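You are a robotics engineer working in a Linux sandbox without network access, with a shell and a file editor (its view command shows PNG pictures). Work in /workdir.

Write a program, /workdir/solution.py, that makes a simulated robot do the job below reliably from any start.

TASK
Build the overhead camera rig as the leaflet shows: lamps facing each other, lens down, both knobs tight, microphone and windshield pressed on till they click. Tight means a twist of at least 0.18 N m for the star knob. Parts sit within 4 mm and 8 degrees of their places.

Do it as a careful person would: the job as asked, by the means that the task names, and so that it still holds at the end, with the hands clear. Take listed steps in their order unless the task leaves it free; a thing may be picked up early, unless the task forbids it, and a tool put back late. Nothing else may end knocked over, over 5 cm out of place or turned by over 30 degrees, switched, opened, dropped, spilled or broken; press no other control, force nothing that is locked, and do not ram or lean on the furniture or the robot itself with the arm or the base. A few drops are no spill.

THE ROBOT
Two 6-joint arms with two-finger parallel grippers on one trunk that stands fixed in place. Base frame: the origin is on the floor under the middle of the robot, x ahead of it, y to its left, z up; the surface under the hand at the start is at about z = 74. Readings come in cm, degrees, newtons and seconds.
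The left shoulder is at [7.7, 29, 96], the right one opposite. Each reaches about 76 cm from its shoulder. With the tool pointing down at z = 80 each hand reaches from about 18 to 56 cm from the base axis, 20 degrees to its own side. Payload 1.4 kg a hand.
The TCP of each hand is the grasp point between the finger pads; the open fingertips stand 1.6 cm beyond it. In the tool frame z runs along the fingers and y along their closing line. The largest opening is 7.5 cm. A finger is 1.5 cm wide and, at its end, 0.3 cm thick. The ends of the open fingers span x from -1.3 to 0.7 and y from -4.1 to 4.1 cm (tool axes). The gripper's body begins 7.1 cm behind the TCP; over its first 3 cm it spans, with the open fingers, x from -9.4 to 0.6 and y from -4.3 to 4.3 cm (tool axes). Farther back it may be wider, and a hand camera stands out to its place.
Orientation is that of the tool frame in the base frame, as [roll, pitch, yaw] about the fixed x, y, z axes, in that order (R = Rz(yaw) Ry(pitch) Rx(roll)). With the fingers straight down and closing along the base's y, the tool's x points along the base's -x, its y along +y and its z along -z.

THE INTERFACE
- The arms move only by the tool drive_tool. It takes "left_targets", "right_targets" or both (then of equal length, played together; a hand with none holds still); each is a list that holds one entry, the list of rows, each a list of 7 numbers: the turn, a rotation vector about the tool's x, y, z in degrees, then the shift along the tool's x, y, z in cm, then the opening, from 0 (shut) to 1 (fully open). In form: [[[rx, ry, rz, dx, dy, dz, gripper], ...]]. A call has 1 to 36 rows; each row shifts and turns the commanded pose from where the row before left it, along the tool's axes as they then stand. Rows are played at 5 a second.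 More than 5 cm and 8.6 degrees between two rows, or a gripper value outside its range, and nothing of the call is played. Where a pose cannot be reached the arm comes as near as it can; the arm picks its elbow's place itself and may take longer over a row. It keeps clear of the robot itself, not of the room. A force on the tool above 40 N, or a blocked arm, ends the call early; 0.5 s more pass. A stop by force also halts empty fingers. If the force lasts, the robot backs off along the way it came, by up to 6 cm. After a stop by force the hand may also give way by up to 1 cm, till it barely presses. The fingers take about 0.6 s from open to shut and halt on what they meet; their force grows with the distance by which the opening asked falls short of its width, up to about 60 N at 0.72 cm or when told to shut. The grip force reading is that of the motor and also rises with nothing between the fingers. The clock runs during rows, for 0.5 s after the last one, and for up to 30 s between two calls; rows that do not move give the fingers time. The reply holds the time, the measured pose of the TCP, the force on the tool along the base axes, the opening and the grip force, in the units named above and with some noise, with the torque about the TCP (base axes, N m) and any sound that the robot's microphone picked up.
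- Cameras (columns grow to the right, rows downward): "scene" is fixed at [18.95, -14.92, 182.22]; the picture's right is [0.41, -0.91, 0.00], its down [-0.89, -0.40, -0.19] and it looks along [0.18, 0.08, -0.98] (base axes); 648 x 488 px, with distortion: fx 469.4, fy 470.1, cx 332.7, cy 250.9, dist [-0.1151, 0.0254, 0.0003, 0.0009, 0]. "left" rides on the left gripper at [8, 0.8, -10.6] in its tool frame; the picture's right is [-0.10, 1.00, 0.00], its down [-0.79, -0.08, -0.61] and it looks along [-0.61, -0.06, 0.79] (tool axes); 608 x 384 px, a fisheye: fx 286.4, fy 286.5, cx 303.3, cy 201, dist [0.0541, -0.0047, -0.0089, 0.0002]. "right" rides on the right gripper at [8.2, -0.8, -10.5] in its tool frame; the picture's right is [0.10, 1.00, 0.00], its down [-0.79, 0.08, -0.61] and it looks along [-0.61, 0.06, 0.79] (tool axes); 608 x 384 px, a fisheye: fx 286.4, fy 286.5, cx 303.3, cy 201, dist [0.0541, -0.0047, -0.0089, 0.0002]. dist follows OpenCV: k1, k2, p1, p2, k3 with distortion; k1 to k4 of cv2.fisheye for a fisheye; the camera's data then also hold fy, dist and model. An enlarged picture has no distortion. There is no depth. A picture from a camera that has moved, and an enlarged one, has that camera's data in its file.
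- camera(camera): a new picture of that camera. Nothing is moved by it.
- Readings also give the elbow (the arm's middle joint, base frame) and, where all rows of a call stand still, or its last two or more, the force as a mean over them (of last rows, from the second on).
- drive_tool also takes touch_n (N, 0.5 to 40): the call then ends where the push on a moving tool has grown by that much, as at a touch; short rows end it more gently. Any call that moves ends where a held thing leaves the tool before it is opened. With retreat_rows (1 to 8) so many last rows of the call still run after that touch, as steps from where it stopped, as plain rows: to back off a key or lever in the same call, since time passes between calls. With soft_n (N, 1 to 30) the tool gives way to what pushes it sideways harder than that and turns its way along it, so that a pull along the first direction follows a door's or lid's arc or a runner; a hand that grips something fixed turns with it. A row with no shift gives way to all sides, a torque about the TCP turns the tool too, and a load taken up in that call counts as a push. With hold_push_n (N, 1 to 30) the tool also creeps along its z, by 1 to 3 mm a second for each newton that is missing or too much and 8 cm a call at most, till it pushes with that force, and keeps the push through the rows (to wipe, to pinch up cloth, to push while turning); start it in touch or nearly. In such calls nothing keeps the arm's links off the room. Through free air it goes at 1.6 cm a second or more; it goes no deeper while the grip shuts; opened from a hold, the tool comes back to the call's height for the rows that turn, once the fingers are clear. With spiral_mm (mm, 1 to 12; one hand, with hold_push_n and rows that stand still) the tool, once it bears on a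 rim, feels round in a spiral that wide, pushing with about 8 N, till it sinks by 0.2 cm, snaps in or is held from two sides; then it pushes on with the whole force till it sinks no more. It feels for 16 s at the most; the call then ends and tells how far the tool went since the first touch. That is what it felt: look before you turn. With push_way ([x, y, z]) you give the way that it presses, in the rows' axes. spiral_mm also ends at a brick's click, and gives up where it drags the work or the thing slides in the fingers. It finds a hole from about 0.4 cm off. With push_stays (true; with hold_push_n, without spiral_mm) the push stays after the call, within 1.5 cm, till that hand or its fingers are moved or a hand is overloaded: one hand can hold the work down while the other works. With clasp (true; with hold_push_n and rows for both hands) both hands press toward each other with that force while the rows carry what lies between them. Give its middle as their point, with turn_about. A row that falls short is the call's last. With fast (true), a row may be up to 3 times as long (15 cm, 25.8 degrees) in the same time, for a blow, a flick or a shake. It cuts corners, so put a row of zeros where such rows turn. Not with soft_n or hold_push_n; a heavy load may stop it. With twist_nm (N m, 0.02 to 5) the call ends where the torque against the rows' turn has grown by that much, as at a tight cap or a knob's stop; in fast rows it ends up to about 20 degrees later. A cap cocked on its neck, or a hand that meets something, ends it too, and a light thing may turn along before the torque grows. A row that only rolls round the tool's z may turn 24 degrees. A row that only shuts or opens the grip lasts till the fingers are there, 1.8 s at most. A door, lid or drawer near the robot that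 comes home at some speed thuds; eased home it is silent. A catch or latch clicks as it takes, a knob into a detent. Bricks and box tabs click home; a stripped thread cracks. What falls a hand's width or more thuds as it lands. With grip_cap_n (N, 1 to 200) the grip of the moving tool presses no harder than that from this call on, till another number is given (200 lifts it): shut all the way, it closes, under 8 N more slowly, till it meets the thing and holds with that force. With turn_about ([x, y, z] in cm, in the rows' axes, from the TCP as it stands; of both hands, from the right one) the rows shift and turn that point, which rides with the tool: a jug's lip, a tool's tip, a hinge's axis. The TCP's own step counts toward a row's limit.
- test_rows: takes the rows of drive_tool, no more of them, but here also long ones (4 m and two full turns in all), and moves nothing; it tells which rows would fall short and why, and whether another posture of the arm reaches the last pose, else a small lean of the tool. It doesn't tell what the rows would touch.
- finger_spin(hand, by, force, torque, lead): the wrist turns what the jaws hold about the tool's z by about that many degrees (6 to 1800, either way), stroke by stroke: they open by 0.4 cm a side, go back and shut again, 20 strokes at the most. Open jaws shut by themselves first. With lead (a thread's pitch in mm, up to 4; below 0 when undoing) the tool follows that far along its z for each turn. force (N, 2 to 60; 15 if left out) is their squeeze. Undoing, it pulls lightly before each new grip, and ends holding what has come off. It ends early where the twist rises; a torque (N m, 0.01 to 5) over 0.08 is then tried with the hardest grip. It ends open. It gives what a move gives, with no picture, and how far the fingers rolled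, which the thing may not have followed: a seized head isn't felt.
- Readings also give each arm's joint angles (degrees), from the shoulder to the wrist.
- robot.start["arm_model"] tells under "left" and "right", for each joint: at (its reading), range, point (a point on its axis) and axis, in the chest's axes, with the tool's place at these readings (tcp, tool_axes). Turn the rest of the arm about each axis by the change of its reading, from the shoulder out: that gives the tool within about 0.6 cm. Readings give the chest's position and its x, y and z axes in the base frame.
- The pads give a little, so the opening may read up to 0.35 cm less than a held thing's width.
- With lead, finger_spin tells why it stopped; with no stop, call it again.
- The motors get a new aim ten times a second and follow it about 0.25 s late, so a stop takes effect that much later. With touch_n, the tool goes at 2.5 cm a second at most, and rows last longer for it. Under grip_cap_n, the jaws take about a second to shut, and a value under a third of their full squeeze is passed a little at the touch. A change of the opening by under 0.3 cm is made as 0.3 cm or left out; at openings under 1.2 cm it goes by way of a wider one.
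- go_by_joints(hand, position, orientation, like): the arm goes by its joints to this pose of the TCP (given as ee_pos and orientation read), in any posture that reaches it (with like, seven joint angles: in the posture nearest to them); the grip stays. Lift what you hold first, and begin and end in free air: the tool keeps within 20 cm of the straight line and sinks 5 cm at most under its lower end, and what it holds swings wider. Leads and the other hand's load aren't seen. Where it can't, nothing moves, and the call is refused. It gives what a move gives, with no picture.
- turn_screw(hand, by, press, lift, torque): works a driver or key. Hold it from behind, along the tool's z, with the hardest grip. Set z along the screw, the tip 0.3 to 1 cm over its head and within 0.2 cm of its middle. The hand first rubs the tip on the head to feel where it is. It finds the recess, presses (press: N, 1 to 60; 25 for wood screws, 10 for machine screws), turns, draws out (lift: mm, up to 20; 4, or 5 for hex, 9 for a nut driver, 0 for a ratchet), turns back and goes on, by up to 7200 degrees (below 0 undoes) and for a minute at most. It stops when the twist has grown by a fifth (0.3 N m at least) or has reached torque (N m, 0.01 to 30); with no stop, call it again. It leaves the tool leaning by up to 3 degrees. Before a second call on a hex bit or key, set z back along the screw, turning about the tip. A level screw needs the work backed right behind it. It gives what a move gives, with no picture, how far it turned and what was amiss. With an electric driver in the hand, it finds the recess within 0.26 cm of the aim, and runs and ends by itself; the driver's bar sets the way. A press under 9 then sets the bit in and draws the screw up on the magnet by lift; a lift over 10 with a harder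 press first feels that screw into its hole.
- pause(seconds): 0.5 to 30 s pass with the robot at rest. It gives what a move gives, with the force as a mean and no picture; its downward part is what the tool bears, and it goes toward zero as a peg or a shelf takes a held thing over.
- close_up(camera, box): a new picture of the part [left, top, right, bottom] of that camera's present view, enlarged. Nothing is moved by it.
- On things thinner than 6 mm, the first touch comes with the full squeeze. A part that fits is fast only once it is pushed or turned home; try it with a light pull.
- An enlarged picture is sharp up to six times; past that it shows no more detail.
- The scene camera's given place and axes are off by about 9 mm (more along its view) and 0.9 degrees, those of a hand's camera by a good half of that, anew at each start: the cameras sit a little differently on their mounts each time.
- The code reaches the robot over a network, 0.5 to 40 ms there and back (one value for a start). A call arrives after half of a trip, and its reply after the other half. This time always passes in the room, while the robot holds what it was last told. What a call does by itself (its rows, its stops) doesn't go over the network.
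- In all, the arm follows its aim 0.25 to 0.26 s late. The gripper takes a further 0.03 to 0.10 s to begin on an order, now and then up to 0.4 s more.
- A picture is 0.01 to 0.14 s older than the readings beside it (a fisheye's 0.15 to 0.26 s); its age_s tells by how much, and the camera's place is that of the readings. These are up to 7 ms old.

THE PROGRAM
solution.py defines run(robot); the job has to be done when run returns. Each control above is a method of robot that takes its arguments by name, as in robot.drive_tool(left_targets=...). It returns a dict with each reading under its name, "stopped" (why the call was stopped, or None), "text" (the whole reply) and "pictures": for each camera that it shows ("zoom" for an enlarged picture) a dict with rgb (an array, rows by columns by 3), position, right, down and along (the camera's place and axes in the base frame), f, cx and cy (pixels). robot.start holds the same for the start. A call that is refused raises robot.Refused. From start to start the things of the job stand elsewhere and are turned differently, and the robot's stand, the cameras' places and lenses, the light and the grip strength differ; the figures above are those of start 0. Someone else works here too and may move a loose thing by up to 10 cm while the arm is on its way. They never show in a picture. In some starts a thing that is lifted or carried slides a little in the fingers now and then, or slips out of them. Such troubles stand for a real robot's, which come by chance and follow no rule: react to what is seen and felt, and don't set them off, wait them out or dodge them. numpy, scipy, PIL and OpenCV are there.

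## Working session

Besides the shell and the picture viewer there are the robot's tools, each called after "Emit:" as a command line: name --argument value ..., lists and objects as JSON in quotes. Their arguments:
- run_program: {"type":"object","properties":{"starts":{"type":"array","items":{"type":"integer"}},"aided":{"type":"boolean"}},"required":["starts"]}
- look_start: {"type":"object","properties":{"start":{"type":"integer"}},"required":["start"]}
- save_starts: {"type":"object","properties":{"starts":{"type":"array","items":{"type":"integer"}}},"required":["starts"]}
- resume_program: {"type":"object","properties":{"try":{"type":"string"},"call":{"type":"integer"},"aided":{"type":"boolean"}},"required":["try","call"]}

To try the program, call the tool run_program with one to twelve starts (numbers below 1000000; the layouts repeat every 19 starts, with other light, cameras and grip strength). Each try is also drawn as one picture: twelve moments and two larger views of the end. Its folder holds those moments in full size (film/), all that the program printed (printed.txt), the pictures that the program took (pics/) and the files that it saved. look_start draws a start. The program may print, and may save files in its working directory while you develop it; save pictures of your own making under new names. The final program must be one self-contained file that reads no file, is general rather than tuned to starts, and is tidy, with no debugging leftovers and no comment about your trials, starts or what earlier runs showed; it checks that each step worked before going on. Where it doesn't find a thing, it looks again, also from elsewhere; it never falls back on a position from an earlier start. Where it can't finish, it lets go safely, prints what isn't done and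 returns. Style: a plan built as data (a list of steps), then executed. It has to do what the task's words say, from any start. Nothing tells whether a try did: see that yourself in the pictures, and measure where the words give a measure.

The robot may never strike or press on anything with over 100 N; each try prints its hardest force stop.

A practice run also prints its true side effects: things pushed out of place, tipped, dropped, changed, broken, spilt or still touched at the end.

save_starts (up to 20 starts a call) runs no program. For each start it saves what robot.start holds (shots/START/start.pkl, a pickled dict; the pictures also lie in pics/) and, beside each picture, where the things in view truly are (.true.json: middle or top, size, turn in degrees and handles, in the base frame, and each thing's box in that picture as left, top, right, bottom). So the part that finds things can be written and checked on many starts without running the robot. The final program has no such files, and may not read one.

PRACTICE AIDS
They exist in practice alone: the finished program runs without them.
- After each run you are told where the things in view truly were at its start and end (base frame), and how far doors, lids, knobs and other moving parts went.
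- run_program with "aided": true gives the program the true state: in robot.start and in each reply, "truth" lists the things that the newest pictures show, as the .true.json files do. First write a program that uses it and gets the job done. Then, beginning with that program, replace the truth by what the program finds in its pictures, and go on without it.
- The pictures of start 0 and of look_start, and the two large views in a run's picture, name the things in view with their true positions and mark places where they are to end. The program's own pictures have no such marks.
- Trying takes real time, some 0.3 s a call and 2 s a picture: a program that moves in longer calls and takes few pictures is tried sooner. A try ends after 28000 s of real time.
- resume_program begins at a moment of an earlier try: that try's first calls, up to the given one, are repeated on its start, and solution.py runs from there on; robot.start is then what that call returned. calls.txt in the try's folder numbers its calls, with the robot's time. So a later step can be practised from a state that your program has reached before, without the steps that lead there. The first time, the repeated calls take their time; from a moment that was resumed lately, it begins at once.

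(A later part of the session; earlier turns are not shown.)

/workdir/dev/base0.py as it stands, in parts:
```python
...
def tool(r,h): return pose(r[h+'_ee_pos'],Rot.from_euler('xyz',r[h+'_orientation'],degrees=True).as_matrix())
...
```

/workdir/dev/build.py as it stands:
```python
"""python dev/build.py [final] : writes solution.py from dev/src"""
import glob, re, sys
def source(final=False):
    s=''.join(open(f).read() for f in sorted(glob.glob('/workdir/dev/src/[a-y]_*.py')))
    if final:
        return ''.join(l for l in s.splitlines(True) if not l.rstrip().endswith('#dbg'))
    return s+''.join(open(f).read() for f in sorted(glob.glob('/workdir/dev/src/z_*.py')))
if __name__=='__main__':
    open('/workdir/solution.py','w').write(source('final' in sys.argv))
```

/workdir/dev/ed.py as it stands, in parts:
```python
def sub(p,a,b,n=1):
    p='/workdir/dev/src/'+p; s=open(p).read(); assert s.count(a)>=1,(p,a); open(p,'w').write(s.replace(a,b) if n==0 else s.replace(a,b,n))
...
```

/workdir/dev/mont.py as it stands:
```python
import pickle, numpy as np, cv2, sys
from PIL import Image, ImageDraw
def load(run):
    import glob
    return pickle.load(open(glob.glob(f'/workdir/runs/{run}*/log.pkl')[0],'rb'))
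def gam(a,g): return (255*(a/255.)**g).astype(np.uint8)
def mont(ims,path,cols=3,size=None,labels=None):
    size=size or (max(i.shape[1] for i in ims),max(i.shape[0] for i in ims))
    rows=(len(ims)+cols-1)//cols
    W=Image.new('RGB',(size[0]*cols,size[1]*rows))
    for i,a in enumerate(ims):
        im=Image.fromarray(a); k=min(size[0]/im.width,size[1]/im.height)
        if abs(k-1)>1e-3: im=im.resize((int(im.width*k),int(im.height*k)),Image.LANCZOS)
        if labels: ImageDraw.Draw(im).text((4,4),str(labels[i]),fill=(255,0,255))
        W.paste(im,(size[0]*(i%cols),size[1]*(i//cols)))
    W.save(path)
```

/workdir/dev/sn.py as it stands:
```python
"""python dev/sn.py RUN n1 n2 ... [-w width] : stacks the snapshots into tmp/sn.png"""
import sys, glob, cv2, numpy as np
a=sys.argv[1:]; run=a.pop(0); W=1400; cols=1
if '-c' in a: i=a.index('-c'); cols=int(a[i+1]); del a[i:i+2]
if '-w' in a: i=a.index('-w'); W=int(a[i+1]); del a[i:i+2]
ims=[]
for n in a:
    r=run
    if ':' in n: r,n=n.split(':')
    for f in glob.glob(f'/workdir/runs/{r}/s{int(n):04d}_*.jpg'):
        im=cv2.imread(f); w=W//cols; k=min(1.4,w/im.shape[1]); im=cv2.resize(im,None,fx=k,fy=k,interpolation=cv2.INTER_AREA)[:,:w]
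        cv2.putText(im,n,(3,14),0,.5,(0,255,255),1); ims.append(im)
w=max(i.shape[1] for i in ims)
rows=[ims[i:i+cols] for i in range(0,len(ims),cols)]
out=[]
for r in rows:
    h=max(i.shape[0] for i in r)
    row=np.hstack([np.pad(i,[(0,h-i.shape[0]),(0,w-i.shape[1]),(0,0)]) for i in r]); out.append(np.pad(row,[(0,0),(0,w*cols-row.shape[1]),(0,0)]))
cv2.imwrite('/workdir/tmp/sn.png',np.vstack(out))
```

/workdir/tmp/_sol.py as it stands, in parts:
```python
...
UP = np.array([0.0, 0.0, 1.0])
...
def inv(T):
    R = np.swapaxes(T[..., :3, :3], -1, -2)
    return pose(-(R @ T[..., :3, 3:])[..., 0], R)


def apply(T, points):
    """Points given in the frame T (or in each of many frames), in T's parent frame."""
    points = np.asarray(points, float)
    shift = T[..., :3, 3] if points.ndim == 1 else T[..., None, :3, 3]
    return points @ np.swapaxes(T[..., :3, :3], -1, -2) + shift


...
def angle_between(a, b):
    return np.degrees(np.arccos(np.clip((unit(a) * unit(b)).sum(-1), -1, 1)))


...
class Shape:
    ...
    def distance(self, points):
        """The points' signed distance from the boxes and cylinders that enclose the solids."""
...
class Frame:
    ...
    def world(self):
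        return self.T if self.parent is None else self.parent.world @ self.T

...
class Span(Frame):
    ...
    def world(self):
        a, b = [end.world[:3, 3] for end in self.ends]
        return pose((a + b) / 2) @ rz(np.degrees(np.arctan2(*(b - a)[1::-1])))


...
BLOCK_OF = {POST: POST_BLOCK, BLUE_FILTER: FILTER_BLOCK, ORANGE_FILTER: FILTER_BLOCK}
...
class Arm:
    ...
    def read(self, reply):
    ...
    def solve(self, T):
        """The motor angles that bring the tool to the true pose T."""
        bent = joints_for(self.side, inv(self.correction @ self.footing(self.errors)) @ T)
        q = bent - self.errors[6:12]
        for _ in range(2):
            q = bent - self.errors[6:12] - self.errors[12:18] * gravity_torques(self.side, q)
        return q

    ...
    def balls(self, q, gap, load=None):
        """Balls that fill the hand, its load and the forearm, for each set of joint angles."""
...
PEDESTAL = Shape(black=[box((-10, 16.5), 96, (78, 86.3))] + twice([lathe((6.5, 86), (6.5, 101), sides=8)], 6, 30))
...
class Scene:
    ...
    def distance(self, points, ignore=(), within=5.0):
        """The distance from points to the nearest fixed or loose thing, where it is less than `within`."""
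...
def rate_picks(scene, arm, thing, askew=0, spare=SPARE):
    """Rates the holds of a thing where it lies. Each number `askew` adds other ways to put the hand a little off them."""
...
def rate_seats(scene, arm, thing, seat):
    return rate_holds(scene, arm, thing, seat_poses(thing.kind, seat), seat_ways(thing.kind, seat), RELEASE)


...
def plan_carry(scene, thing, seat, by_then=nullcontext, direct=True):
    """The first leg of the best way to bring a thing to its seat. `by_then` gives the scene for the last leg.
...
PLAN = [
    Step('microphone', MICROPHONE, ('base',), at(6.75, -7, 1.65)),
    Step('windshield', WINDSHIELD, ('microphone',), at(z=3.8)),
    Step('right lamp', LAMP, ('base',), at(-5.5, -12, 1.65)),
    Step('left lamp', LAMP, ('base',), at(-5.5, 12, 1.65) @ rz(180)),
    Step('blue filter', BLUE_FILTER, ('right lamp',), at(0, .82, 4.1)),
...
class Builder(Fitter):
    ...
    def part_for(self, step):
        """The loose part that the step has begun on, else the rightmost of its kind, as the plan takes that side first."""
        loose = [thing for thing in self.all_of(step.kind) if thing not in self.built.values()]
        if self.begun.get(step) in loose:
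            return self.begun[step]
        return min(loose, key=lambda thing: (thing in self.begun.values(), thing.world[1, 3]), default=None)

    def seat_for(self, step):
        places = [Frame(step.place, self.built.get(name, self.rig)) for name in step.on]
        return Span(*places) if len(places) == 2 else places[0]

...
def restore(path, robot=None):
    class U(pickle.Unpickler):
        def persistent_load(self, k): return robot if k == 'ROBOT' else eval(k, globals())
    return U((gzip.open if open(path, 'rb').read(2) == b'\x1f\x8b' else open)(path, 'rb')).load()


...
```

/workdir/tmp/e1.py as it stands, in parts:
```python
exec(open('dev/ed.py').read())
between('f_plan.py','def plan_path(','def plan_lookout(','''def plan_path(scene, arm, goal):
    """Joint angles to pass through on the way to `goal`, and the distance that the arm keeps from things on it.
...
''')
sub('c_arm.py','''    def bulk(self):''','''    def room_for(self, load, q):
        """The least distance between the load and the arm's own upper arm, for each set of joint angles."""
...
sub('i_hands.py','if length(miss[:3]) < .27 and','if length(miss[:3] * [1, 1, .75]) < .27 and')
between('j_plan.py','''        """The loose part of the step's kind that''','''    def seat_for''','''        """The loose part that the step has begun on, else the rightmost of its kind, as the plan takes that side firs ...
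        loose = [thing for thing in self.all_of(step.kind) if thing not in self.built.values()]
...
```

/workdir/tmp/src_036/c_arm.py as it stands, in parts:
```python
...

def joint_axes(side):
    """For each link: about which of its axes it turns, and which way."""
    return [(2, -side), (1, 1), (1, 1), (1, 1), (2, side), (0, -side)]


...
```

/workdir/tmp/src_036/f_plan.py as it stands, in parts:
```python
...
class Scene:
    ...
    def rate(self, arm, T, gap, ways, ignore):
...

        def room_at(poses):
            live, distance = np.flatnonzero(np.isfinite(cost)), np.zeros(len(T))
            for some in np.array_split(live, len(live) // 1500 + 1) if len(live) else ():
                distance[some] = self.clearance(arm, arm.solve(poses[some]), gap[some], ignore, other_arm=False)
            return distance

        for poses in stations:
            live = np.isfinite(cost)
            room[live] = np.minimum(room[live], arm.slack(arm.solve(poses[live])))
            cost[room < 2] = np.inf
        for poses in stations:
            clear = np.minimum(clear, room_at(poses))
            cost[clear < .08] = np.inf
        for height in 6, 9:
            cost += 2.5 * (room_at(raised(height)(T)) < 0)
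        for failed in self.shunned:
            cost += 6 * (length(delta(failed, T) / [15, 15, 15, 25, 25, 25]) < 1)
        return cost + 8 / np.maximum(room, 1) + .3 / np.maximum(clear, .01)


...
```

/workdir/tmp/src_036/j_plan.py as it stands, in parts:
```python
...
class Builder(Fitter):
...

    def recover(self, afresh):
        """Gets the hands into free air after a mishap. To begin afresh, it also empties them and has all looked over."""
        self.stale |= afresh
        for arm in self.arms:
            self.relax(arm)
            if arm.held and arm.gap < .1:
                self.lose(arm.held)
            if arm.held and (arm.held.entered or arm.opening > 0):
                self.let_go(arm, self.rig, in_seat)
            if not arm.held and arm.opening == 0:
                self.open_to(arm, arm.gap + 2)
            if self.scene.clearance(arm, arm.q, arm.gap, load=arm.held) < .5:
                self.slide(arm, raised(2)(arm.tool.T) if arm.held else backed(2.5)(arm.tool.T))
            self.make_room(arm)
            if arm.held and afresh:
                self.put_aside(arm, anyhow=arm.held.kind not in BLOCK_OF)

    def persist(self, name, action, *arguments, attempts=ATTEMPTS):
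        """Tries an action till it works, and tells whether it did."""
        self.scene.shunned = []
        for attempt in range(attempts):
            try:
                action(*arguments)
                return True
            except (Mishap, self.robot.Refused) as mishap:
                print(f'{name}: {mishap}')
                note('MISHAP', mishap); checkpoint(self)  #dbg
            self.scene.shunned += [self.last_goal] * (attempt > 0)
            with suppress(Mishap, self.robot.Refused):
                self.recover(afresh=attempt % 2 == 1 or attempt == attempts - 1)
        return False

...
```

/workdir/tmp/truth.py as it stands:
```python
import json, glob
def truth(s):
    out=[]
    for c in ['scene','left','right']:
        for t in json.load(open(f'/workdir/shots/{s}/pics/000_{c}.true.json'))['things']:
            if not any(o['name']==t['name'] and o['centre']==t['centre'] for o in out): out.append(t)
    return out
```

View /workdir/tmp/sn.png

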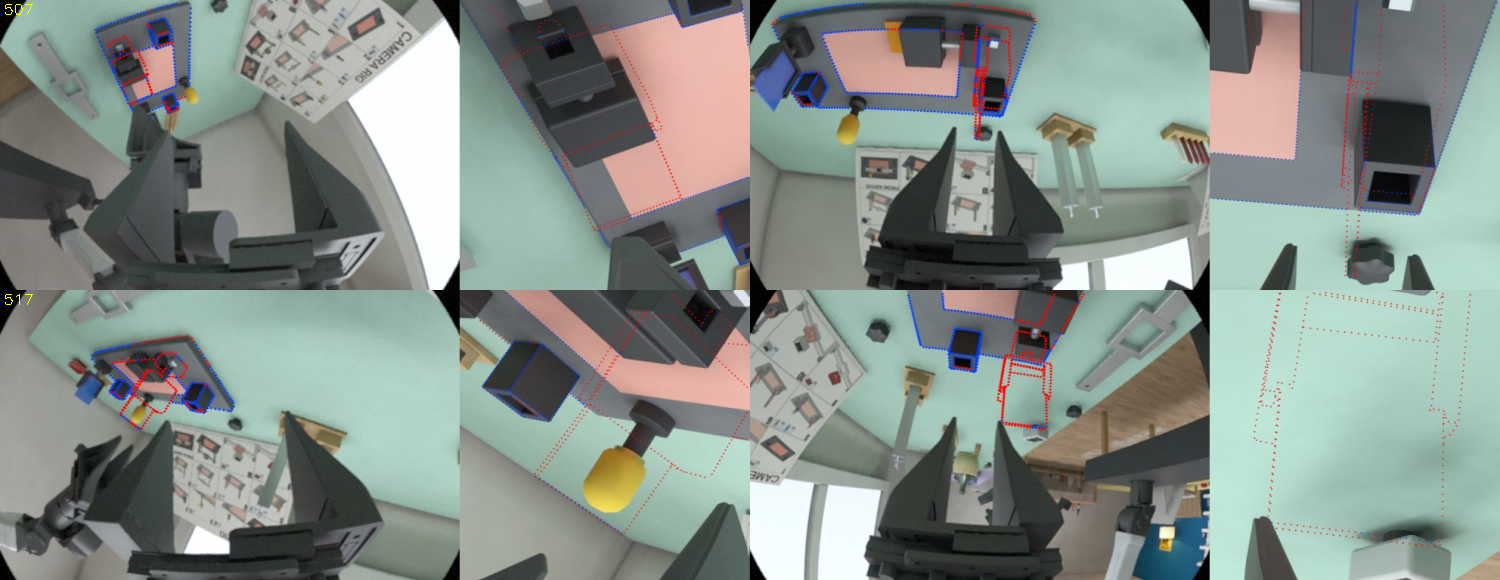

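```bash
cd /workdir && awk -F'[][ ]' '$2>=690 && $2<=860' runs/036_start171/log.txt | grep -v -E "lash|lookout|score|locate|settle|trials" | cut -c1-200 | sed 's/  */ /g; s/\b0\./\./g'; python dev/sn.py 036_start171 528 689 699 -c 1 -w 1700
```

```text
[690 724s] sink 1.0 [ .02 .11 .25 .51 .21 -.01] [-2.5 -.7 .2]
[691 725s] sink 3.4 [-.04 .08 .26 .43 .18 .12] [ .9 -1. 2.3]
[692 727s] sink 6.76 [-.04 .07 .24 .43 .19 .15] [1.5 . 7.3]
[693 728s] sink 9.6 [-.01 .03 .26 .61 -.2 .3 ] [ 1.8 .5 11.5]
[694 729s] relax [ 15.07 20.04 92.04 62.31 91.5 104.89] [-.08 3.24 2.15 1.55 4.7 -.48] [-.02 -.23 -.1 -.03 -.62 .04] [ .05 .05 -.11 -.04 -.08 .04] [-.06 -.07 -.03]
[699 729s] measure cross bar [.67 .82 .81 .8 ] .37 moved [-.01 .01 .07 .02 .8 -.04] left [-.03 -.01 .02 -.06 .04 -.08] right [-.02 -.06 -.06 -.22 -.14 .13]
[699 729s] sunk [ .06 -.08 .32 .78 .32 -.14] 0
[700 732s] sink 1.0 [-.05 -.01 .29 .72 .25 -.13] [-1.9 -1.8 1.3]
[701 733s] sink 3.4 [-.03 -.06 .29 .34 .26 .09] [-1.4 -.1 1.6]
[702 734s] sink 6.76 [ .04 -.05 .25 .23 -.07 .02] [-.6 -.5 6.5]
[703 736s] sink 10.4 [ .08 -.1 .2 .54 -.52 .27] [-1.4 -.5 9.7]
[704 737s] relax [ 15.38 20.52 91.38 63.05 92.38 104.82] [-.24 3.6 2.08 1.45 4.68 -.69] [-.01 -.2 -.24 -.03 -.61 -.06] [-. .02 .02 -.05 -.18 .02] [-. -.05 .01]
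[709 737s] measure cross bar [.67 .81 .78 .8 ] .39 moved [-.02 . .13 .02 1.06 -.05] left [ . -. -. -.01 -.01 . ] right [-.01 -.03 -.01 -.05 .09 -.03]
[709 737s] sunk [ .14 -.15 .33 .63 .49 .18] 0
[715 741s] measure cross bar [.92 .68 .79 .85] .37 moved [-.09 -.03 .15 .2 .09 .14] left [ .03 -.06 .01 -.06 .06 .17] right [ .16 -.05 .03 .15 -.04 -.24]
[715 741s] seated [-.04 -.15 .48 .83 .59 .56]
[720 746s] measure cross bar [.92 .22 .76 .82] .36 moved [-.08 -.03 .18 -.8 -.04 . ] left [-.12 -.06 .01 -.02 .27 .08] right [ .08 -.01 -.08 -.04 -.09 -.01]
[720 746s] seated [ .05 -.26 .68 .03 .55 .89]
[725 751s] measure cross bar [.47 .67 .79 .83] .34 moved [ .11 -.03 .06 .73 -.24 -.98] left [-.06 .07 .11 .17 .1 .03] right [ .04 .07 -.05 .1 -.01 -.11]
[725 751s] MISHAP the cross bar does not sit right
[725 751s] checkpoint
[728 755s] measure cross bar [.95 .83] .89 moved [.03 .03 .1 .25 3.51 .43] right [-. -.03 .04 -.02 .05 -.04]
[728 755s] leg right 2.8 width 5.5 lean 19.06 15.0 hold [-.1 . 1.85] via None
[732 760s] measure cross bar [.93 .87] .93 moved [ .14 .16 .14 -1.26 -.05 -.14] right [ .05 -.07 -.02 -.12 .02 .01]
[735 764s] shut 5.54 for 5.5
[741 767s] measure cross bar [.87 .65 .85 .88] .84 moved [ .11 -.03 .01 -.56 -.37 .34] left [-.06 -.04 .01 -.01 .24 -.05] right [-.12 .08 .05 .2 .3 -.07]
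[741 767s] checkpoint
[742 769s] sink 1.0 [ .25 .2 .85 .08 -2.1 .44] [-2.1 -1.9 4.4]
[743 770s] sink 3.4 [ .32 .19 .9 .3 -1.56 .44] [-.8 -1.2 5.5]
[744 771s] sink 6.76 [ .33 .17 .9 .36 -1.5 .49] [-1.5 -1.9 6.6]
[745 772s] sink 8 [ .34 .17 .89 .32 -1.51 .49] [-1.9 -2.6 8.3]
[746 774s] relax [ 28.46 27.99 78.79 62.5 77.81 -60.31] [.33 2.85 1.55 .06 1.24 .86] [-.09 -.08 -.3 .21 -.14 -.04] [ .1 -.04 .1 -.16 .01 .05] [ .01 -.07 .02]
[751 774s] measure cross bar [.85 .67 .85 .88] .67 moved [ .05 . -.01 .26 -2.23 -.02] left [ .01 -.02 -.01 -. -.05 .04] right [ .01 -.01 -.04 .09 .02 .09]
[751 774s] sunk [ .16 .24 .95 .65 -3.65 .88] 0
[752 776s] MISHAP the cross bar does not go home
[752 776s] checkpoint
[753 777s] best pose inf
[753 777s] best pose inf
[753 777s] best pose 1.27
[760 785s] measure cross bar [.96 .65] .72 moved [-.12 -.02 -.49 -.2 -.1 -.18] left [-.15 -.24 -.04 -.13 -.09 .16] right [ .11 .17 .15 . . -.01]
[767 794s] measure post [.93 .84] .77 moved [-.04 -. -.05 -.11 -.32 -.22] left [-.04 -.08 .08 -.04 .17 .05]
[767 794s] seated [ .05 -. -.01 .51 -.01 -.11]
[769 794s] measure post [.79 .83] .79 moved [-.02 -.1 -.14 .71 -.75 -.29] left [ .08 .03 -.03 .03 -.18 -.08]
[769 794s] seated [-.09 -.06 -.03 -.45 .8 -.24]
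[805 839s] rig .92 .86 [ .02 .01 -. -. . . ]
[805 839s] cross bar [40.86 27.97] .81
[808 844s] measure cross bar [.91 .84] .77 moved [.01 .04 .01 .02 . .09] left [-.15 -.15 .16 .14 -.01 .05]
[808 844s] leg left 4.61 width 5.5 lean 34.91 35.0 hold [-.23 . 1.8 ] via None
[812 849s] measure cross bar [.91 . ] .91 moved [-.19 -.08 . . .05 .08] left [ .05 .01 .08 -.02 -.07 .01]
[814 852s] shut 5.52 for 5.5
[815 854s] best pose 1.14
[822 864s] measure cross bar [.92 .89 .85 .83] .67 moved [ .35 -.04 .03 .07 -.05 -.02] left [.07 .05 . .15 .21 .08] right [-.01 -.04 -.02 .03 .17 .16]
[822 864s] checkpoint
[829 867s] measure cross bar [.92 .89 .86 .85] .61 moved [-. -.01 . -.04 -.08 -.05] left [-.05 .04 .02 .09 .08 .05] right [ .01 .01 -.03 .02 -.01 .05]
[829 867s] line up .9 [ .03 -.11 2.98 .38 .1 -.3 ] [ .05 .02 -. -.09 .01 -.06]
[834 874s] at [-.25 -.11 .7 -.6 1.2 .03] [-2.1 2.8 -2.5]
[839 874s] measure cross bar [.91 .89 .85 .86] .68 moved [-.01 .02 -. .33 -.04 .11] left [-.1 -.06 .01 .03 -. .08] right [ .02 -.01 -.02 . . .01]
[840 876s] sink 1.0 [ .2 .13 .08 .22 -.06 .04] [ 1.6 -1.9 1.6]
[841 877s] sink 3.4 [ .24 .12 .08 .33 -.12 .05] [ 1. -1. 2.3]
[842 878s] relax [ 43.1 48.8 50.6 51.87 63.57 -43.91] [-.31 .6 2.23 .85 1.21 -.3 ] [ .01 .19 -1.5 .71 -.06 -.17] [-.01 -.27 1.45 -.83 -.08 .13] [ .17 -.14 .52]
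[843 879s] relax [ 43.1 48.98 49.09 52.59 63.51 -44.07] [-.01 -.27 1.45 -.83 -.08 .13] [ .05 .54 -1.28 1.03 .05 .06] [-.06 -.49 1.11 -.94 -.05 -.05] [-.03 -.03 .06]
[849 881s] measure cross bar [.91 .88 .83 .84] .67 moved [-.01 -.01 .01 -.26 -.03 .01] left [-.07 -.07 .04 -.18 -.06 .21] right [-.01 .02 .01 .01 .02 .05]
[849 881s] sunk [ .1 .07 .03 .21 -.01 .1 ] 0
[850 882s] relax [ 42.98 48.79 50.51 52.14 63.39 -44.15] [-.1 -.14 .88 .2 .12 -.03] [ .18 .49 -1.04 .21 .02 .07] [-.16 -.5 1. -.24 .03 -.06] [ .06 -.3 .1 ]
[856 885s] measure cross bar [.92 .67 .76 .91] .84 moved [-.4 -.05 -.12 -.72 .07 .45] left [ .06 -.01 .04 .3 -.06 -.02] right [ .04 .07 -.03 .14 -.11 -.17]
[856 885s] seated [ .02 .13 -. -.32 -.12 .24]
[856 885s] == right knob
[856 885s] checkpoint
[860 893s] measure star knob [.76 .73] .76 moved [ .16 . -. . .06 1.57] right [ .05 .03 -.04 -.06 .06 -.15]
[860 893s] leg right 4.48 width 3.3 lean 29.97 30.0 hold [-.2 . 2.04] via None
```

View /workdir/tmp/sn.png

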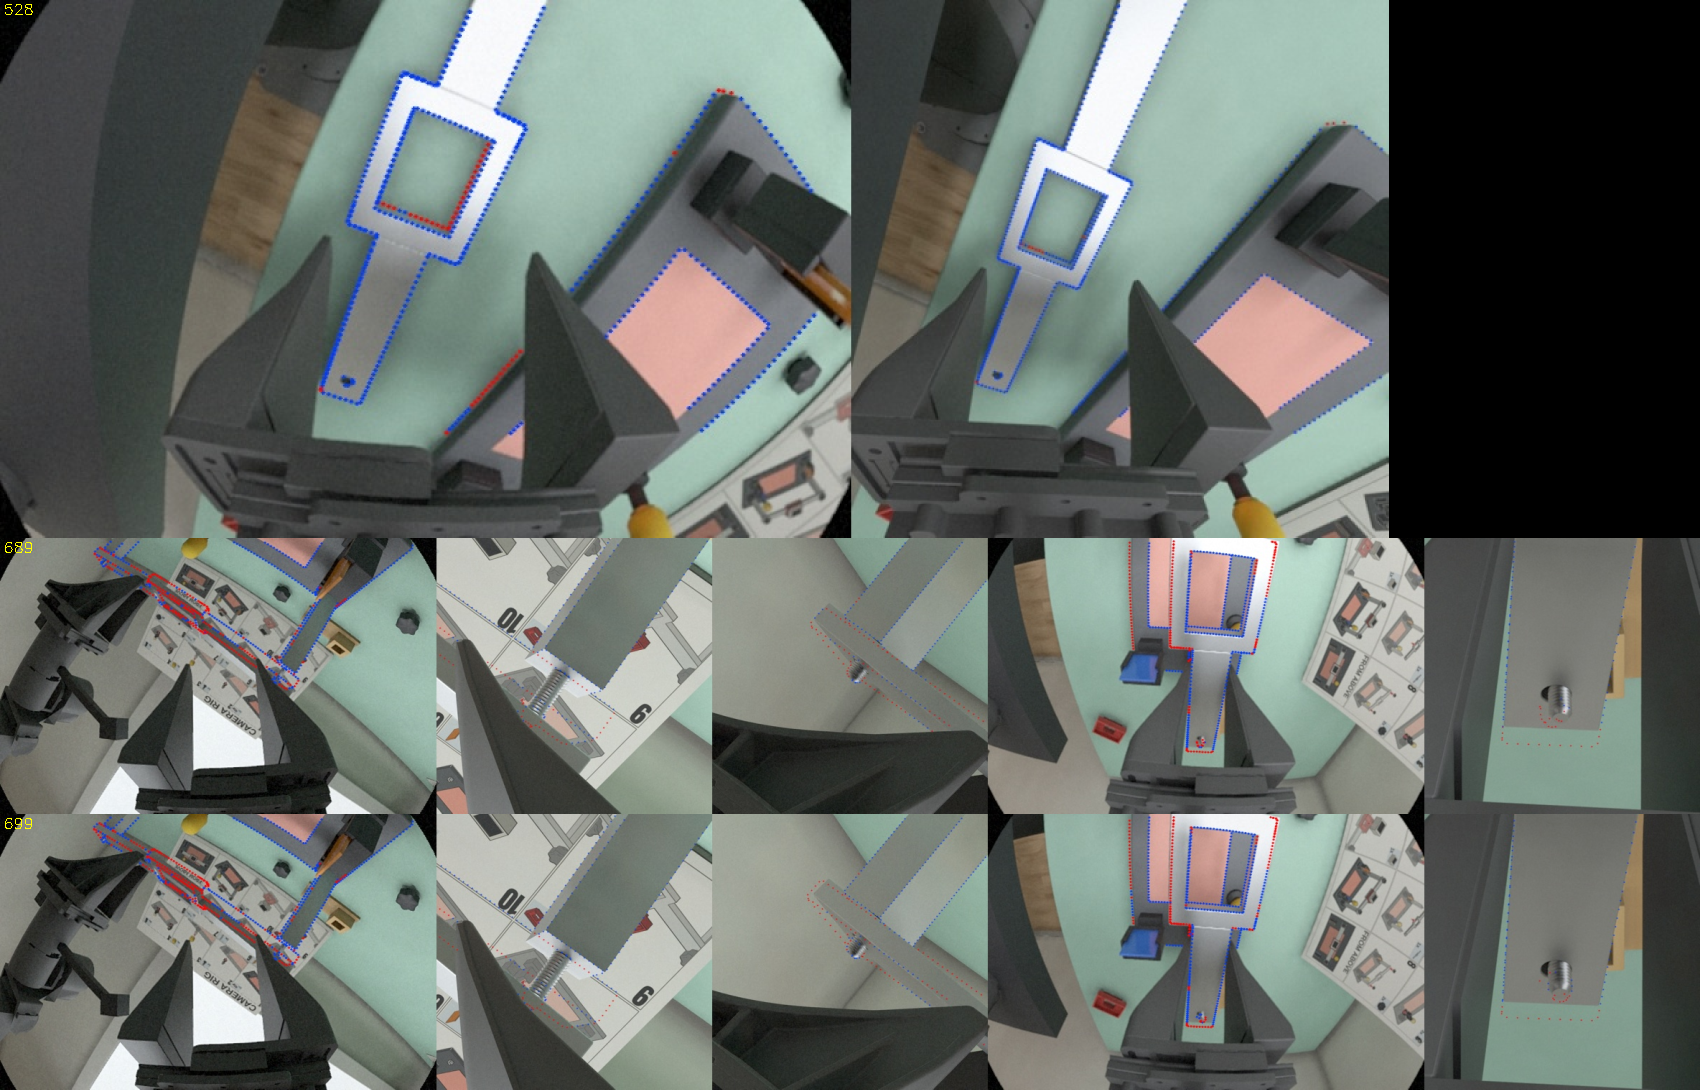

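```bash
cd /workdir && export OMP_NUM_THREADS=1 && cat > tmp/q1.py <<'E'
exec(open('/workdir/dev/lib.py').read())
b=restore('runs/036_start171/cp_520.pkl')[0]
for t in b.scene.things: t.shape=t.kind.shape
step=PLAN[8]; thing=b.part_for(step); print(thing.world[:3,3], np.degrees(np.arctan2(thing.world[1,0],thing.world[0,0])), b.rig.T[:3,3])
leg=plan_carry(b.scene,thing,b.seat_for(step).world)
arm=leg.arm; q=arm.solve(leg.pick); print(leg.cost,q,leg.pick)
B=arm.balls(q,leg.gap)
for name,T,sh in [(t.kind.name,t.world,t.shape) for t in b.scene.things]+[('ped',np.eye(4),PEDESTAL)]:
    d=sh.distance(apply(inv(T),B[:,:3]))-B[:,3]
    if d.min()<4: print(name,d.min().round(2),apply(inv(leg.pick),B[d.argmin(),:3]),B[d.argmin()])
E
python tmp/q1.py; python - <<'E'
from PIL import Image
im=Image.open('/workdir/runs/036_start171/film.png'); print(im.size)
E
ls runs/036_start171/film
```

```text
[21.87 -6.37 74.01] 95.06761688425368 [ 39.74 -11.8   74.  ]
9.752896769893965 [ 40.89  21.85 138.12  16.45  84.85 108.21] [[-0.36  0.93 -0.07 22.81]
 [ 0.92  0.37  0.11 -8.25]
 [ 0.13 -0.03 -0.99 76.19]
 [ 0.    0.    0.    1.  ]]
base 3.29 [-3.9   4.33 -2.8 ] [ 28.46 -10.56  78.33   0.6 ]
cross bar -0.1 [-0.6  -3.8   1.45] [ 19.39 -10.05  74.78   0.15]
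ped 0.41 [-0.6  -5.37 -5.8 ] [ 18.46 -11.43  82.01   1.55]
(1280, 1000)
00_0s.png
01_37s.png
02_118s.png
03_169s.png
04_264s.png
05_370s.png
06_577s.png
07_791s.png
08_974s.png
09_1141s.png
10_1408s.png
11_1627s.png
```

```bash
cd /workdir && grep -E "MISHAP|== cradle" runs/036_start173/log.txt; n=$(grep "== cradle" runs/036_start173/log.txt | head -1 | tr -d '[' | cut -d' ' -f1); awk -F'[][ ]' -v n=$n '$2>=n && $2<=n+30' runs/036_start173/log.txt | grep -v -E "lash|score|locate" | cut -c1-200 | sed 's/  */ /g; s/\b0\./\./g'; echo; grep -E "MISHAP|== right knob" runs/036_start184/log.txt;  n=$(grep "== right knob" runs/036_start184/log.txt | head -1 | tr -d '[' | cut -d' ' -f1); awk -F'[][ ]' -v n=$n '$2>=n && $2<=n+40' runs/036_start184/log.txt | grep -v -E "lash|score|locate|settle" | cut -c1-200 | sed 's/  */ /g; s/\b0\./\./g'
```

```text
[1048 1447s] == cradle
[1061 1465s] MISHAP the fingers missed the cradle
[1072 1478s] MISHAP the cradle is no longer where it was
[1048 1447s] == cradle
[1048 1447s] checkpoint
[1049 1450s] lookout right 378 1.16 1.0 24.44
[1052 1453s] trials [.95 .93 .93 .93 .93]
[1052 1453s] measure cradle [.93 .72] .87 moved [ .16 .04 .01 .01 -. -.86] right [-.11 .1 .18 -.15 -.22 -.02]
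[1052 1453s] leg right 4.44 width 6.7 lean 15.06 15.0 hold [-. -.1 3.05] via None
[1056 1457s] measure cradle [.81 .74] .61 moved [ .01 -.24 . .06 -.02 .08] right [-.03 .07 .13 -.06 -.11 .02]
[1057 1459s] settle [-.41 1.62 -2.49] .37 [-1.3 1. 1.1]
[1058 1460s] settle [-.89 .9 -. ] .26 [.8 .3 1.2]
[1059 1462s] shut 2.13 for 6.7
[1061 1465s] MISHAP the fingers missed the cradle
[1061 1465s] checkpoint
[1061 1465s] lookout right 376 1.25 1.0 24.46
[1064 1467s] measure cradle [.53 .7 ] .39 moved [-.09 .11 .01 .01 .01 -2.96] right [-.06 .08 .12 -.12 -.11 .02]
[1066 1467s] trials [.55 .53 .53 .25 .27 .21 .22 .25 .29 .37 .28 .21 .29 .18]
[1066 1467s] measure cradle [.52 .69] .38 moved [ .03 -.02 . .02 . -.03] right [-.02 .04 .06 -.07 -.04 .01]
[1066 1467s] leg right 4.24 width 4.9 lean 10.05 10.0 hold [.07 . 3.06] via None
[1070 1478s] measure cradle [.41 . ] .1 moved [ .28 -.16 -. .01 -.01 .21] right [ . -. -.05 -.02 -.03 . ]
[1072 1478s] trials [.41 .47 .46 .24 .26 .26 .28 .21 .25 .27 .22 .27 .28 .2 ]
[1072 1478s] measure cradle [.46 . ] .19 moved [-.27 -.16 -. .03 -.01 .2 ] right [ .01 -.01 -.03 -.05 -.01 -. ]
[1072 1478s] MISHAP the cradle is no longer where it was
[1072 1478s] checkpoint
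[1072 1478s] lookout left 566 .71 .88 27.62
[1075 1489s] trials [.92 .31 .89]
[1075 1489s] measure cross bar [.9 .78 .74 .93] .82 moved [ .04 -.04 -.02 .66 -.15 .15] left [ .03 . .01 -.01 .07 .07]
[1075 1489s] seated [ .08 .06 -.07 .14 -.03 .15]

[521 553s] == right knob
[526 565s] MISHAP there is no free way for the arm
[521 553s] trials [.93 .7 .91]
[521 553s] measure cross bar [.93 .78 .79 .88] .78 moved [ .04 .09 -.06 -.11 -.09 -.05] left [-.11 -.03 .06 .05 .16 .11] right [ .12 -.01 .05 .19 .15 -.07]
[521 553s] seated [ .09 .02 -. -.31 -.26 -.17]
[521 553s] == right knob
[521 553s] checkpoint
[522 557s] lookout right 404 1.04 1.0 27.31
[525 563s] measure star knob [.78 .84] .77 moved [ .16 .01 -.01 .03 -.01 3.78] right [-.03 -.03 -.13 .16 -.03 -.1 ]
[525 563s] leg right 8.46 width 3.3 lean 34.97 35.0 hold [-.23 . 2. ] via None
[526 565s] MISHAP there is no free way for the arm
[526 565s] checkpoint
[526 565s] lookout right 419 1.21 1.0 27.37
[528 565s] measure star knob [.78 .84] .78 moved [-.01 -.02 -.01 .03 . -.04] right [-.02 -.03 -.13 .16 -.03 -.09]
[528 565s] leg right 14.58 width 3.3 lean 34.96 35.0 hold [-.23 . 2. ] via None
[529 570s] narrow path 5 .9
[533 584s] measure star knob [.77 .83] .56 moved [ .17 .32 -. .04 .09 .2 ] right [-.01 .03 -.01 .01 -.13 -.02]
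[538 591s] shut 2.68 for 3.3
[539 592s] best pose 1.61
[539 592s] narrow path 5 .9
[541 604s] lookout left 599 1.21 1.0 27.94
[546 607s] measure star knob [.77 .71 .91 .89] .7 moved [-.18 .01 -.55 .16 -.09 .37] left [-.07 -.02 .06 -.15 .14 -.08] right [-.19 .08 .08 .11 .35 .01]
[546 607s] checkpoint
[551 610s] measure star knob [.7 .75 .89 .89] .7 moved [ . -. -. -.26 .12 -.15] left [-.05 . .05 -.05 .14 -.05] right [-.04 . .03 -.06 -.06 -.14]
[551 610s] line up .9 [-.1 .21 1.84 .43 .1 -.13] [ .01 -.01 .01 -.22 -.04 .01]
[555 615s] at [-.02 -.02 .61 -.11 -.45 -.05] [-5.1 -.7 4.3]
[557 618s] relax [ 17.76 15.45 98.46 31.92 102.12 16.08] [.06 1.11 .53 2.04 .06 .63] [-.09 .09 -.18 -.01 .02 -.18] [ .09 -.14 .15 -.08 -.03 .14] [ .05 -.08 -.03]
```

```bash
cd /workdir && python dev/sn.py 036_start173 1052 1056 1064 1070 -c 2 -w 1800
```

```text
(no output)
```

View /workdir/tmp/sn.png

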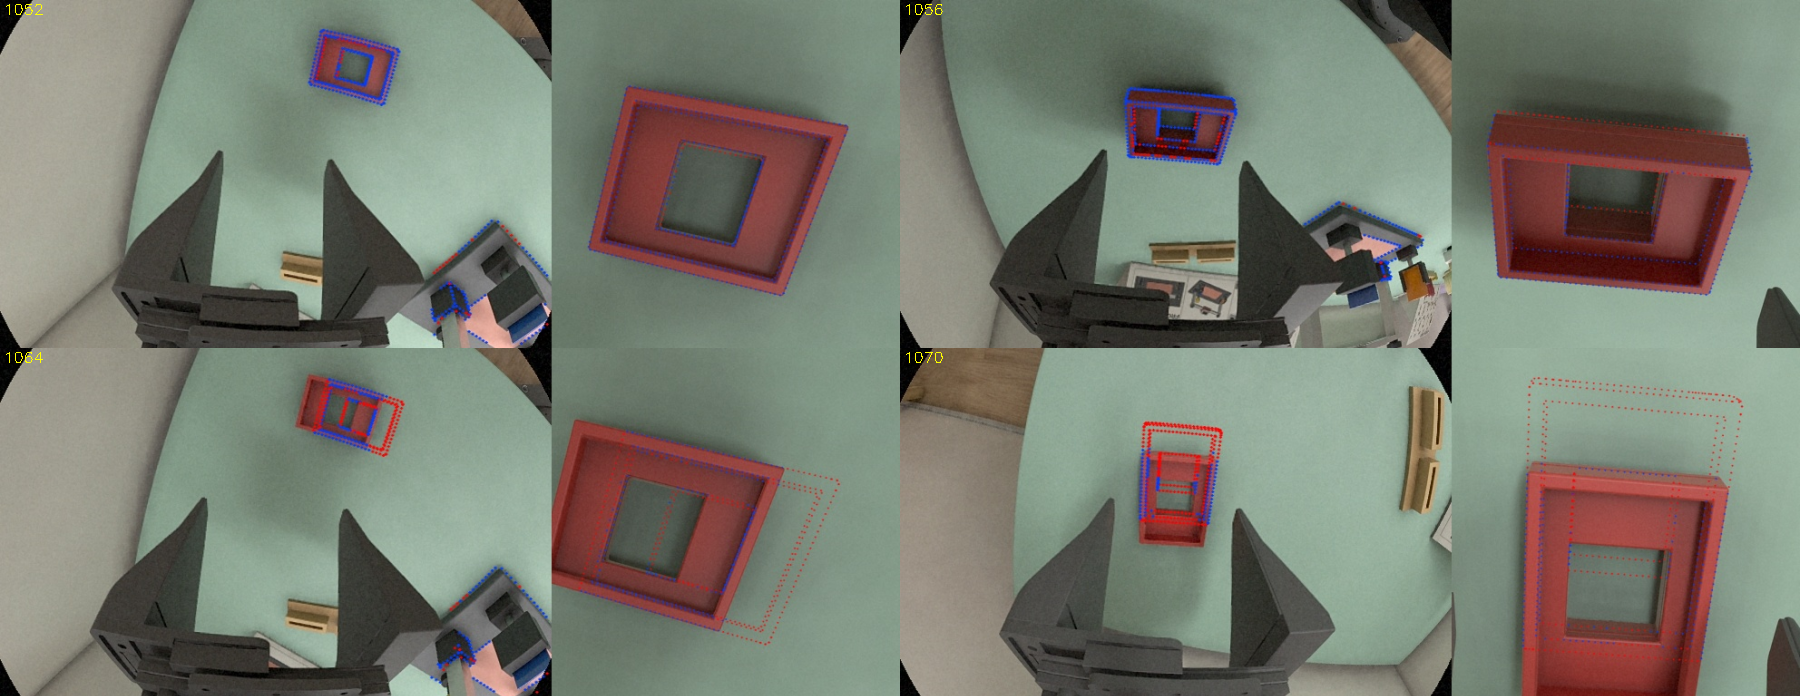

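```bash
cd /workdir && export OMP_NUM_THREADS=1 && cat > tmp/q1.py <<'E'
exec(open('/workdir/dev/lib.py').read())
b=restore('runs/036_start180/cp_311.pkl')[0]
for t in b.scene.things: t.shape=t.kind.shape
step=PLAN[5]; thing=b.part_for(step); seat=b.seat_for(step).world; print(thing.world[:3,3], seat[:3,3])
G,w,c=thing.kind.holds
for arm in b.arms:
    P=rate_picks(b.scene,arm,thing); S=rate_seats(b.scene,arm,thing,seat); tot=P.cost+S.cost+c
    print(arm.name,P.cost.min(),S.cost.min())
    for i in np.argsort(tot)[:14]:
        if np.isfinite(tot[i]): print(' ',w[i],round(float(angle_between(G[i][:3,2],-UP))),tot[i].round(2),P.cost[i].round(2),S.cost[i].round(2),arm.solve(P.tool[i]),arm.solve(S.tool[i]))
E
python tmp/q1.py
```

```text
[ 37.74 -29.03  74.62] [39.54  9.47 79.79]
left 1.3978469861743776 0.9773607083139183
right 0.4613998720394882 1.1249714919139633
  0.3 25 3.36 1.29 1.29 [ -2.23  14.52 129.9   16.15  68.06 -52.89] [ 52.43  50.83  57.29  50.79 106.52  52.83]
  0.3 20 3.38 1.11 1.5 [  0.2   16.19 126.86  19.82  72.71 -51.3 ] [ 51.05  55.12  48.76  57.96 102.3   52.38]
  0.3 30 3.55 1.49 1.28 [ -4.77  13.3  132.75  12.5   63.21 -54.42] [ 53.84  47.41  64.45  44.17 110.84  53.09]
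  0.3 35 3.86 1.76 1.31 [ -7.39  12.57 135.41   8.84  58.19 -55.87] [ 55.27  44.64  70.74  37.81 115.23  53.11]
  0.3 40 4.26 2.13 1.36 [-10.06  12.36 137.86   5.14  53.03 -57.24] [ 56.71  42.4   76.4   31.5  119.68  52.85]
  0.3 45 4.92 2.72 1.47 [-12.73  12.72 140.09   1.37  47.74 -58.52] [ 58.13  40.66  81.58  25.1  124.17  52.27]
  0.3 50 6.23 3.92 1.59 [-15.38  13.66 142.07  -2.51  42.37 -59.69] [ 59.53  39.38  86.37  18.44 128.66  51.29]
  4.2 20 7.42 1.06 1.39 [  4.7   15.4  129.25  14.28 101.86  39.68] [ 48.36  53.23  53.13  52.79  73.46 -36.77]
  4.2 25 7.68 1.33 1.36 [  6.62  13.14 133.48   8.73 105.53  40.47] [ 47.2   48.51  62.59  44.33  69.95 -36.82]
  4.2 30 8.22 1.8 1.41 [  8.65  11.34 137.58   2.97 109.41  41.11] [ 46.01  44.7   70.62  36.38  66.35 -36.63]
  4.2 35 9.62 3.16 1.46 [ 10.79  10.09 141.54  -3.1  113.48  41.55] [ 44.81  41.59  77.74  28.61  62.71 -36.17]
  4.2 20 18.66 1.13 1.16 [  6.04  14.02 131.17  14.08 102.21  41.01] [ 47.55  50.78  57.67  50.92  73.26 -37.58]
  4.2 15 18.74 0.91 1.63 [  4.05  16.73 126.81  19.31  98.62  39.89] [ 48.76  56.44  46.75  59.86  76.76 -37.22]
  4.2 25 18.85 1.47 1.12 [  8.16  11.71 135.37   8.76 106.04  42.01] [ 46.3   46.33  66.5   42.89  69.66 -37.72]
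```

```bash
cd /workdir && export OMP_NUM_THREADS=1 && cat dev/drops.py; timeout 500 python dev/drops.py 10 "orange filter" 2>&1 | tail -15; grep -l "leg .* width 4.2" runs/0*/log.txt; grep -h "leg .* width 4.2" runs/0*/log.txt
```

```text
"""How often a part that lies anyhow near its way can be planned into its seat."""
import sys; argv=sys.argv; sys.argv=argv[:1]
exec(open('/workdir/dev/dry.py').read())
def trial(seed,name):
    rng=np.random.default_rng(seed); s=sorted(HAVE)[seed%len(HAVE)]; b=builder(s)
    for step in PLAN:
        thing=b.part_for(step); seat=b.seat_for(step).world
        if step.name==name: break
        thing.T,thing.parent,thing.stance=seat,None,in_place; b.built[step.name]=thing
    a=thing.middle[:2]; thing.parent,thing.stance=None,on_table; r=seed%len(thing.kind.rests)
    for _ in range(3000):
        p=a+(seat[:2,3]-a)*rng.random()*.7+rng.normal(size=2)*5
        thing.T=at(*p,TABLE)@rz(rng.uniform(0,360))@thing.kind.rests[r]
        P=apply(thing.T,thing.shape.outline()[:,:3])
        if b.scene.distance(P,[thing]).min()>.3 and P[:,0].min()>18: break
    txt=''
    for k in range(4):
        leg=plan_carry(b.scene,thing,seat); txt+=f' {leg.cost:.0f}'
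        if leg.stopover is None: break
        thing.T=leg.stopover
        if not any(abs(thing.T[2,:3]-R[2,:3]).max()<.01 for R in thing.kind.rests): thing.T=at(*thing.middle[:2],TABLE)@rz(rng.uniform(0,360)); txt+='^'
    return leg.arm is not None,f'r{r}{p.round()}{txt}'
for name in argv[2:]:
    t=time.time(); R=[trial(i,name) for i in range(int(argv[1]))]
    print(name,sum(r[0] for r in R),'of',len(R),f'{time.time()-t:.0f}s',' | '.join(r[1] for r in R if not r[0] or '^' in r[1]),flush=True)
orange filter 10 of 10 20s 
runs/029_start128/log.txt
runs/030_start128/log.txt
runs/030_start132/log.txt
runs/031_start163/log.txt
runs/036_start183/log.txt
[243 252s]    leg right 7.15 width 4.2 lean 17.85 15.0 hold [-0.   -0.1   5.95] via None
[262 290s]    leg right 7.14 width 4.2 lean 17.96 15.0 hold [-0.   -0.1   5.95] via None
[311 336s]    leg right 6.97 width 4.2 lean 23.26 20.0 hold [-0.   -0.14  5.96] via None
[407 473s]    leg right 7.54 width 4.2 lean 30.26 35.0 hold [-0.   -0.23  5.9 ] via None
[576 631s]    leg left 21.97 width 4.2 lean 35.07 55.0 hold [-0.   -1.69  5.66] via None
[358 386s]    leg right 6.94 width 4.2 lean 14.12 20.0 hold [-0.   -0.14  5.96] via None
```

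```bash
cd /workdir && export OMP_NUM_THREADS=1 && python - <<'E'
exec(open('dev/ed.py').read())
sub('c_arm.py','''def joint_axes(side):''','''def reach_left(q):
    """How much farther the arm could stretch."""
    return 12.9 * (1 - np.cos(np.radians(q[..., 2]) - np.arctan2(6, 24.5)))


def joint_axes(side):''')
sub('f_plan.py','''        for failed in self.shunned:
''','''        live = np.isfinite(cost)
        cost[live] += 1.5 / reach_left(arm.solve(T[live]))
        for failed in self.shunned:
''')
sub('j_plan.py','''    def recover(self, afresh):
        """Gets the hands into free air after a mishap. To begin afresh, it also empties them and has all looked over."""
''','''    def recover(self, afresh, urgent):
        """Gets the hands into free air after a mishap. To begin afresh, it also empties them and has all looked over.

        A part that can't stand by itself is left to fall over only if that is urgent."""
''')
sub('j_plan.py','''anyhow=arm.held.kind not in BLOCK_OF)''','''anyhow=urgent or arm.held.kind not in BLOCK_OF)''')
sub('j_plan.py','''or attempt == attempts - 1)''','''or attempt == attempts - 1, urgent=attempt > 2)''')
E
(python dev/dry.py "range(0,19,2)" > tmp/dryA.txt 2>&1 &) ; timeout 560 python dev/dry.py "range(1,19,2)"; sleep 15; cat tmp/dryA.txt
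```

```text
1 * 4r 9r4r 2r 2l 3r 4r 6r 2l 4r 5r 5l 4r 4l (28s, paths 5s)
3 * 5r 10r4r 1r 3l 3r 4r 4l 3l 5l 6l 6r 6r 4l (21s, paths 4s)
5 * 17r4r 9r4l 3r 2l 3r 4r 3l 2l 4l 5r 4l 8r4r 4l (22s, paths 4s)
7 * 10r5r 5r 4r 5l2l 3r 3r 4r 3l 5r 5r 4l 3r 5r (24s, paths 6s)
9 * 5r 4r 7r2r 2l 3r 4r 6l 2l 5r 11l4r 7l 8r4r 4l (24s, paths 6s)
11 * 11r5r 9r4r 2r 3l 3r 4r 5l 3l 6r 11l4r 5l 4r 7l4r (20s, paths 4s)
13 * 9r 4r 4r 2l 3r 4r 4r 2l 5r 5r 5l 4r 4r (21s, paths 5s)
15 * 11r5r 4r 2r 2l 4r 4r 4r 2l 5l 5l 6l 5r 5r (22s, paths 4s)
17 * 12r5r 14r4r 9r2r 2l 3r 4r 5r 3l <right knob 13> 5r 4r 5l 4r 5l (29s, paths 5s)
0 * 13r8r 10r4r 2r 1l 3r 3r 4r 3l 10r 5r 4l 3r 8l4r (30s, paths 5s)
2 * 10r5r 4r 2r 2r 3r 4r 13l7r 3l 5r 4r 5l 5r 4r (24s, paths 6s)
4 * 10r5r 5r 3r 3l 3r 3r 3r 2l 5r 10l4r 10l4l 3r 4l (23s, paths 5s)
6 * 11r5r 4r 1r 2r 3r 3r 4r 3l 5r 4r 4r 4r 7l3r (23s, paths 4s)
8 * 11r5r 5r 2r 2l 2r 3r 4r 3l 4r 5r 5l 4r 6l (21s, paths 3s)
10 * 10r5r 13r4r 1r 3l 3r 3r 5r 3l 4r 4r 5l 4r 4r (22s, paths 4s)
12 * 10r5r 8r 2r 2r 3r 3r 3r 3l 4r 4r 5r 3r 6l (21s, paths 4s)
14 * 10r5r 9r4r 2r 2r 8r 8r 4l 3l 4r 4r 5l 4r 6l (22s, paths 4s)
16 * 6r 9r4r 3r 3l 4r 4r 4l 3l 5r 9r 4l 4r(,~1.6,) 4l (27s, paths 6s)
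```

```bash
cd /workdir && sleep 10; tail -1 tmp/dryA.txt; python dev/build.py && echo /workdir/runs/036_start180/cp_349.pkl > dev/resume.txt && echo "def trial(b,*rest): del PLAN[6:]" > dev/trial.py
```

```text
18 * 8r 18r4r 9r2r 3r 3r 4r 4r 3l 16r 5r 6l 6r 7l4r (22s, paths 4s)
```

Emit:
resume_program --try "036_start180" --call 349

```text
start 180: the program ran to its end; ended at 676 s after 225 calls; force stops 0; side effects: none; picture: runs/037_start180/film.png
truly, at the start (base frame, cm): square post middle [45.4, 33.5, 83.0], turned -97.0 degrees; video lamp middle [37.1, 42.4, 78.0], turned 86.0 degrees; orange filter middle [39.7, -28.7, 77.5], turned -124.0 degrees; square post middle [44.5, 27.0, 83.0], turned -97.0 degrees; video lamp middle [61.6, 0.1, 78.0], turned -11.0 degrees; blue filter middle [43.3, -23.2, 77.5], turned -124.0 degrees; cross bar middle [30.1, 15.7, 74.5], turned -89.0 degrees; camera cradle middle [30.7, -40.4, 75.2], turned -142.0 degrees; little camera middle [53.6, 29.1, 75.9], turned 81.0 degrees; star knob middle [62.2, 10.7, 75.0], turned 121.0 degrees; star knob middle [31.2, 35.2, 75.0], turned 8.0 degrees; microphone middle [30.8, -24.8, 75.1], turned 142.0 degrees; windshield middle [61.9, -8.7, 75.5], turned 176.0 degrees; filter block middle [41.6, -26.0, 75.1], turned -124.0 degrees; post block middle [44.9, 30.2, 75.4], turned -97.0 degrees; rig base middle [46.5, -1.0, 76.7], turned -90.0 degrees
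truly, at the end (base frame, cm): square post middle [45.4, 33.5, 83.0], turned -97.0 degrees; video lamp middle [40.9, 11.0, 79.6], turned 0.0 degrees; orange filter middle [29.5, -21.6, 74.1], turned 1.0 degrees; square post middle [44.5, 27.0, 83.0], turned -97.0 degrees; video lamp middle [40.9, -13.0, 79.6], turned -180.0 degrees; blue filter middle [40.9, -12.1, 82.6], turned 180.0 degrees; cross bar middle [30.1, 15.7, 74.5], turned -89.0 degrees; camera cradle middle [30.3, -40.8, 75.2], turned -147.0 degrees; little camera middle [53.6, 29.1, 75.9], turned 81.0 degrees; star knob middle [62.2, 10.7, 75.0], turned 121.0 degrees; star knob middle [31.2, 35.2, 75.0], turned 8.0 degrees; microphone middle [53.1, -8.0, 78.6], turned -118.0 degrees; windshield middle [53.1, -8.0, 81.3], turned 130.0 degrees; filter block middle [41.1, -25.9, 75.1], turned -123.0 degrees; post block middle [44.9, 30.2, 75.4], turned -97.0 degrees; white candle middle [53.0, 55.8, 78.7], turned -90.0 degrees
orange filter: the orange filter cannot be put there as it is held
orange filter: the orange filter cannot be put there as it is held
orange filter: the orange filter cannot be put there as it is held
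orange filter: the orange filter cannot be put there as it is held
orange filter: the arm was stopped: stopped in row 5 (right hand): the held thing left the tool; the commanded pose is now the measured one
orange filter: the orange filter is not seen in the hand
orange filter: the orange filter is not found
orange filter: the orange filter is out of reach
Not done: orange filter
```

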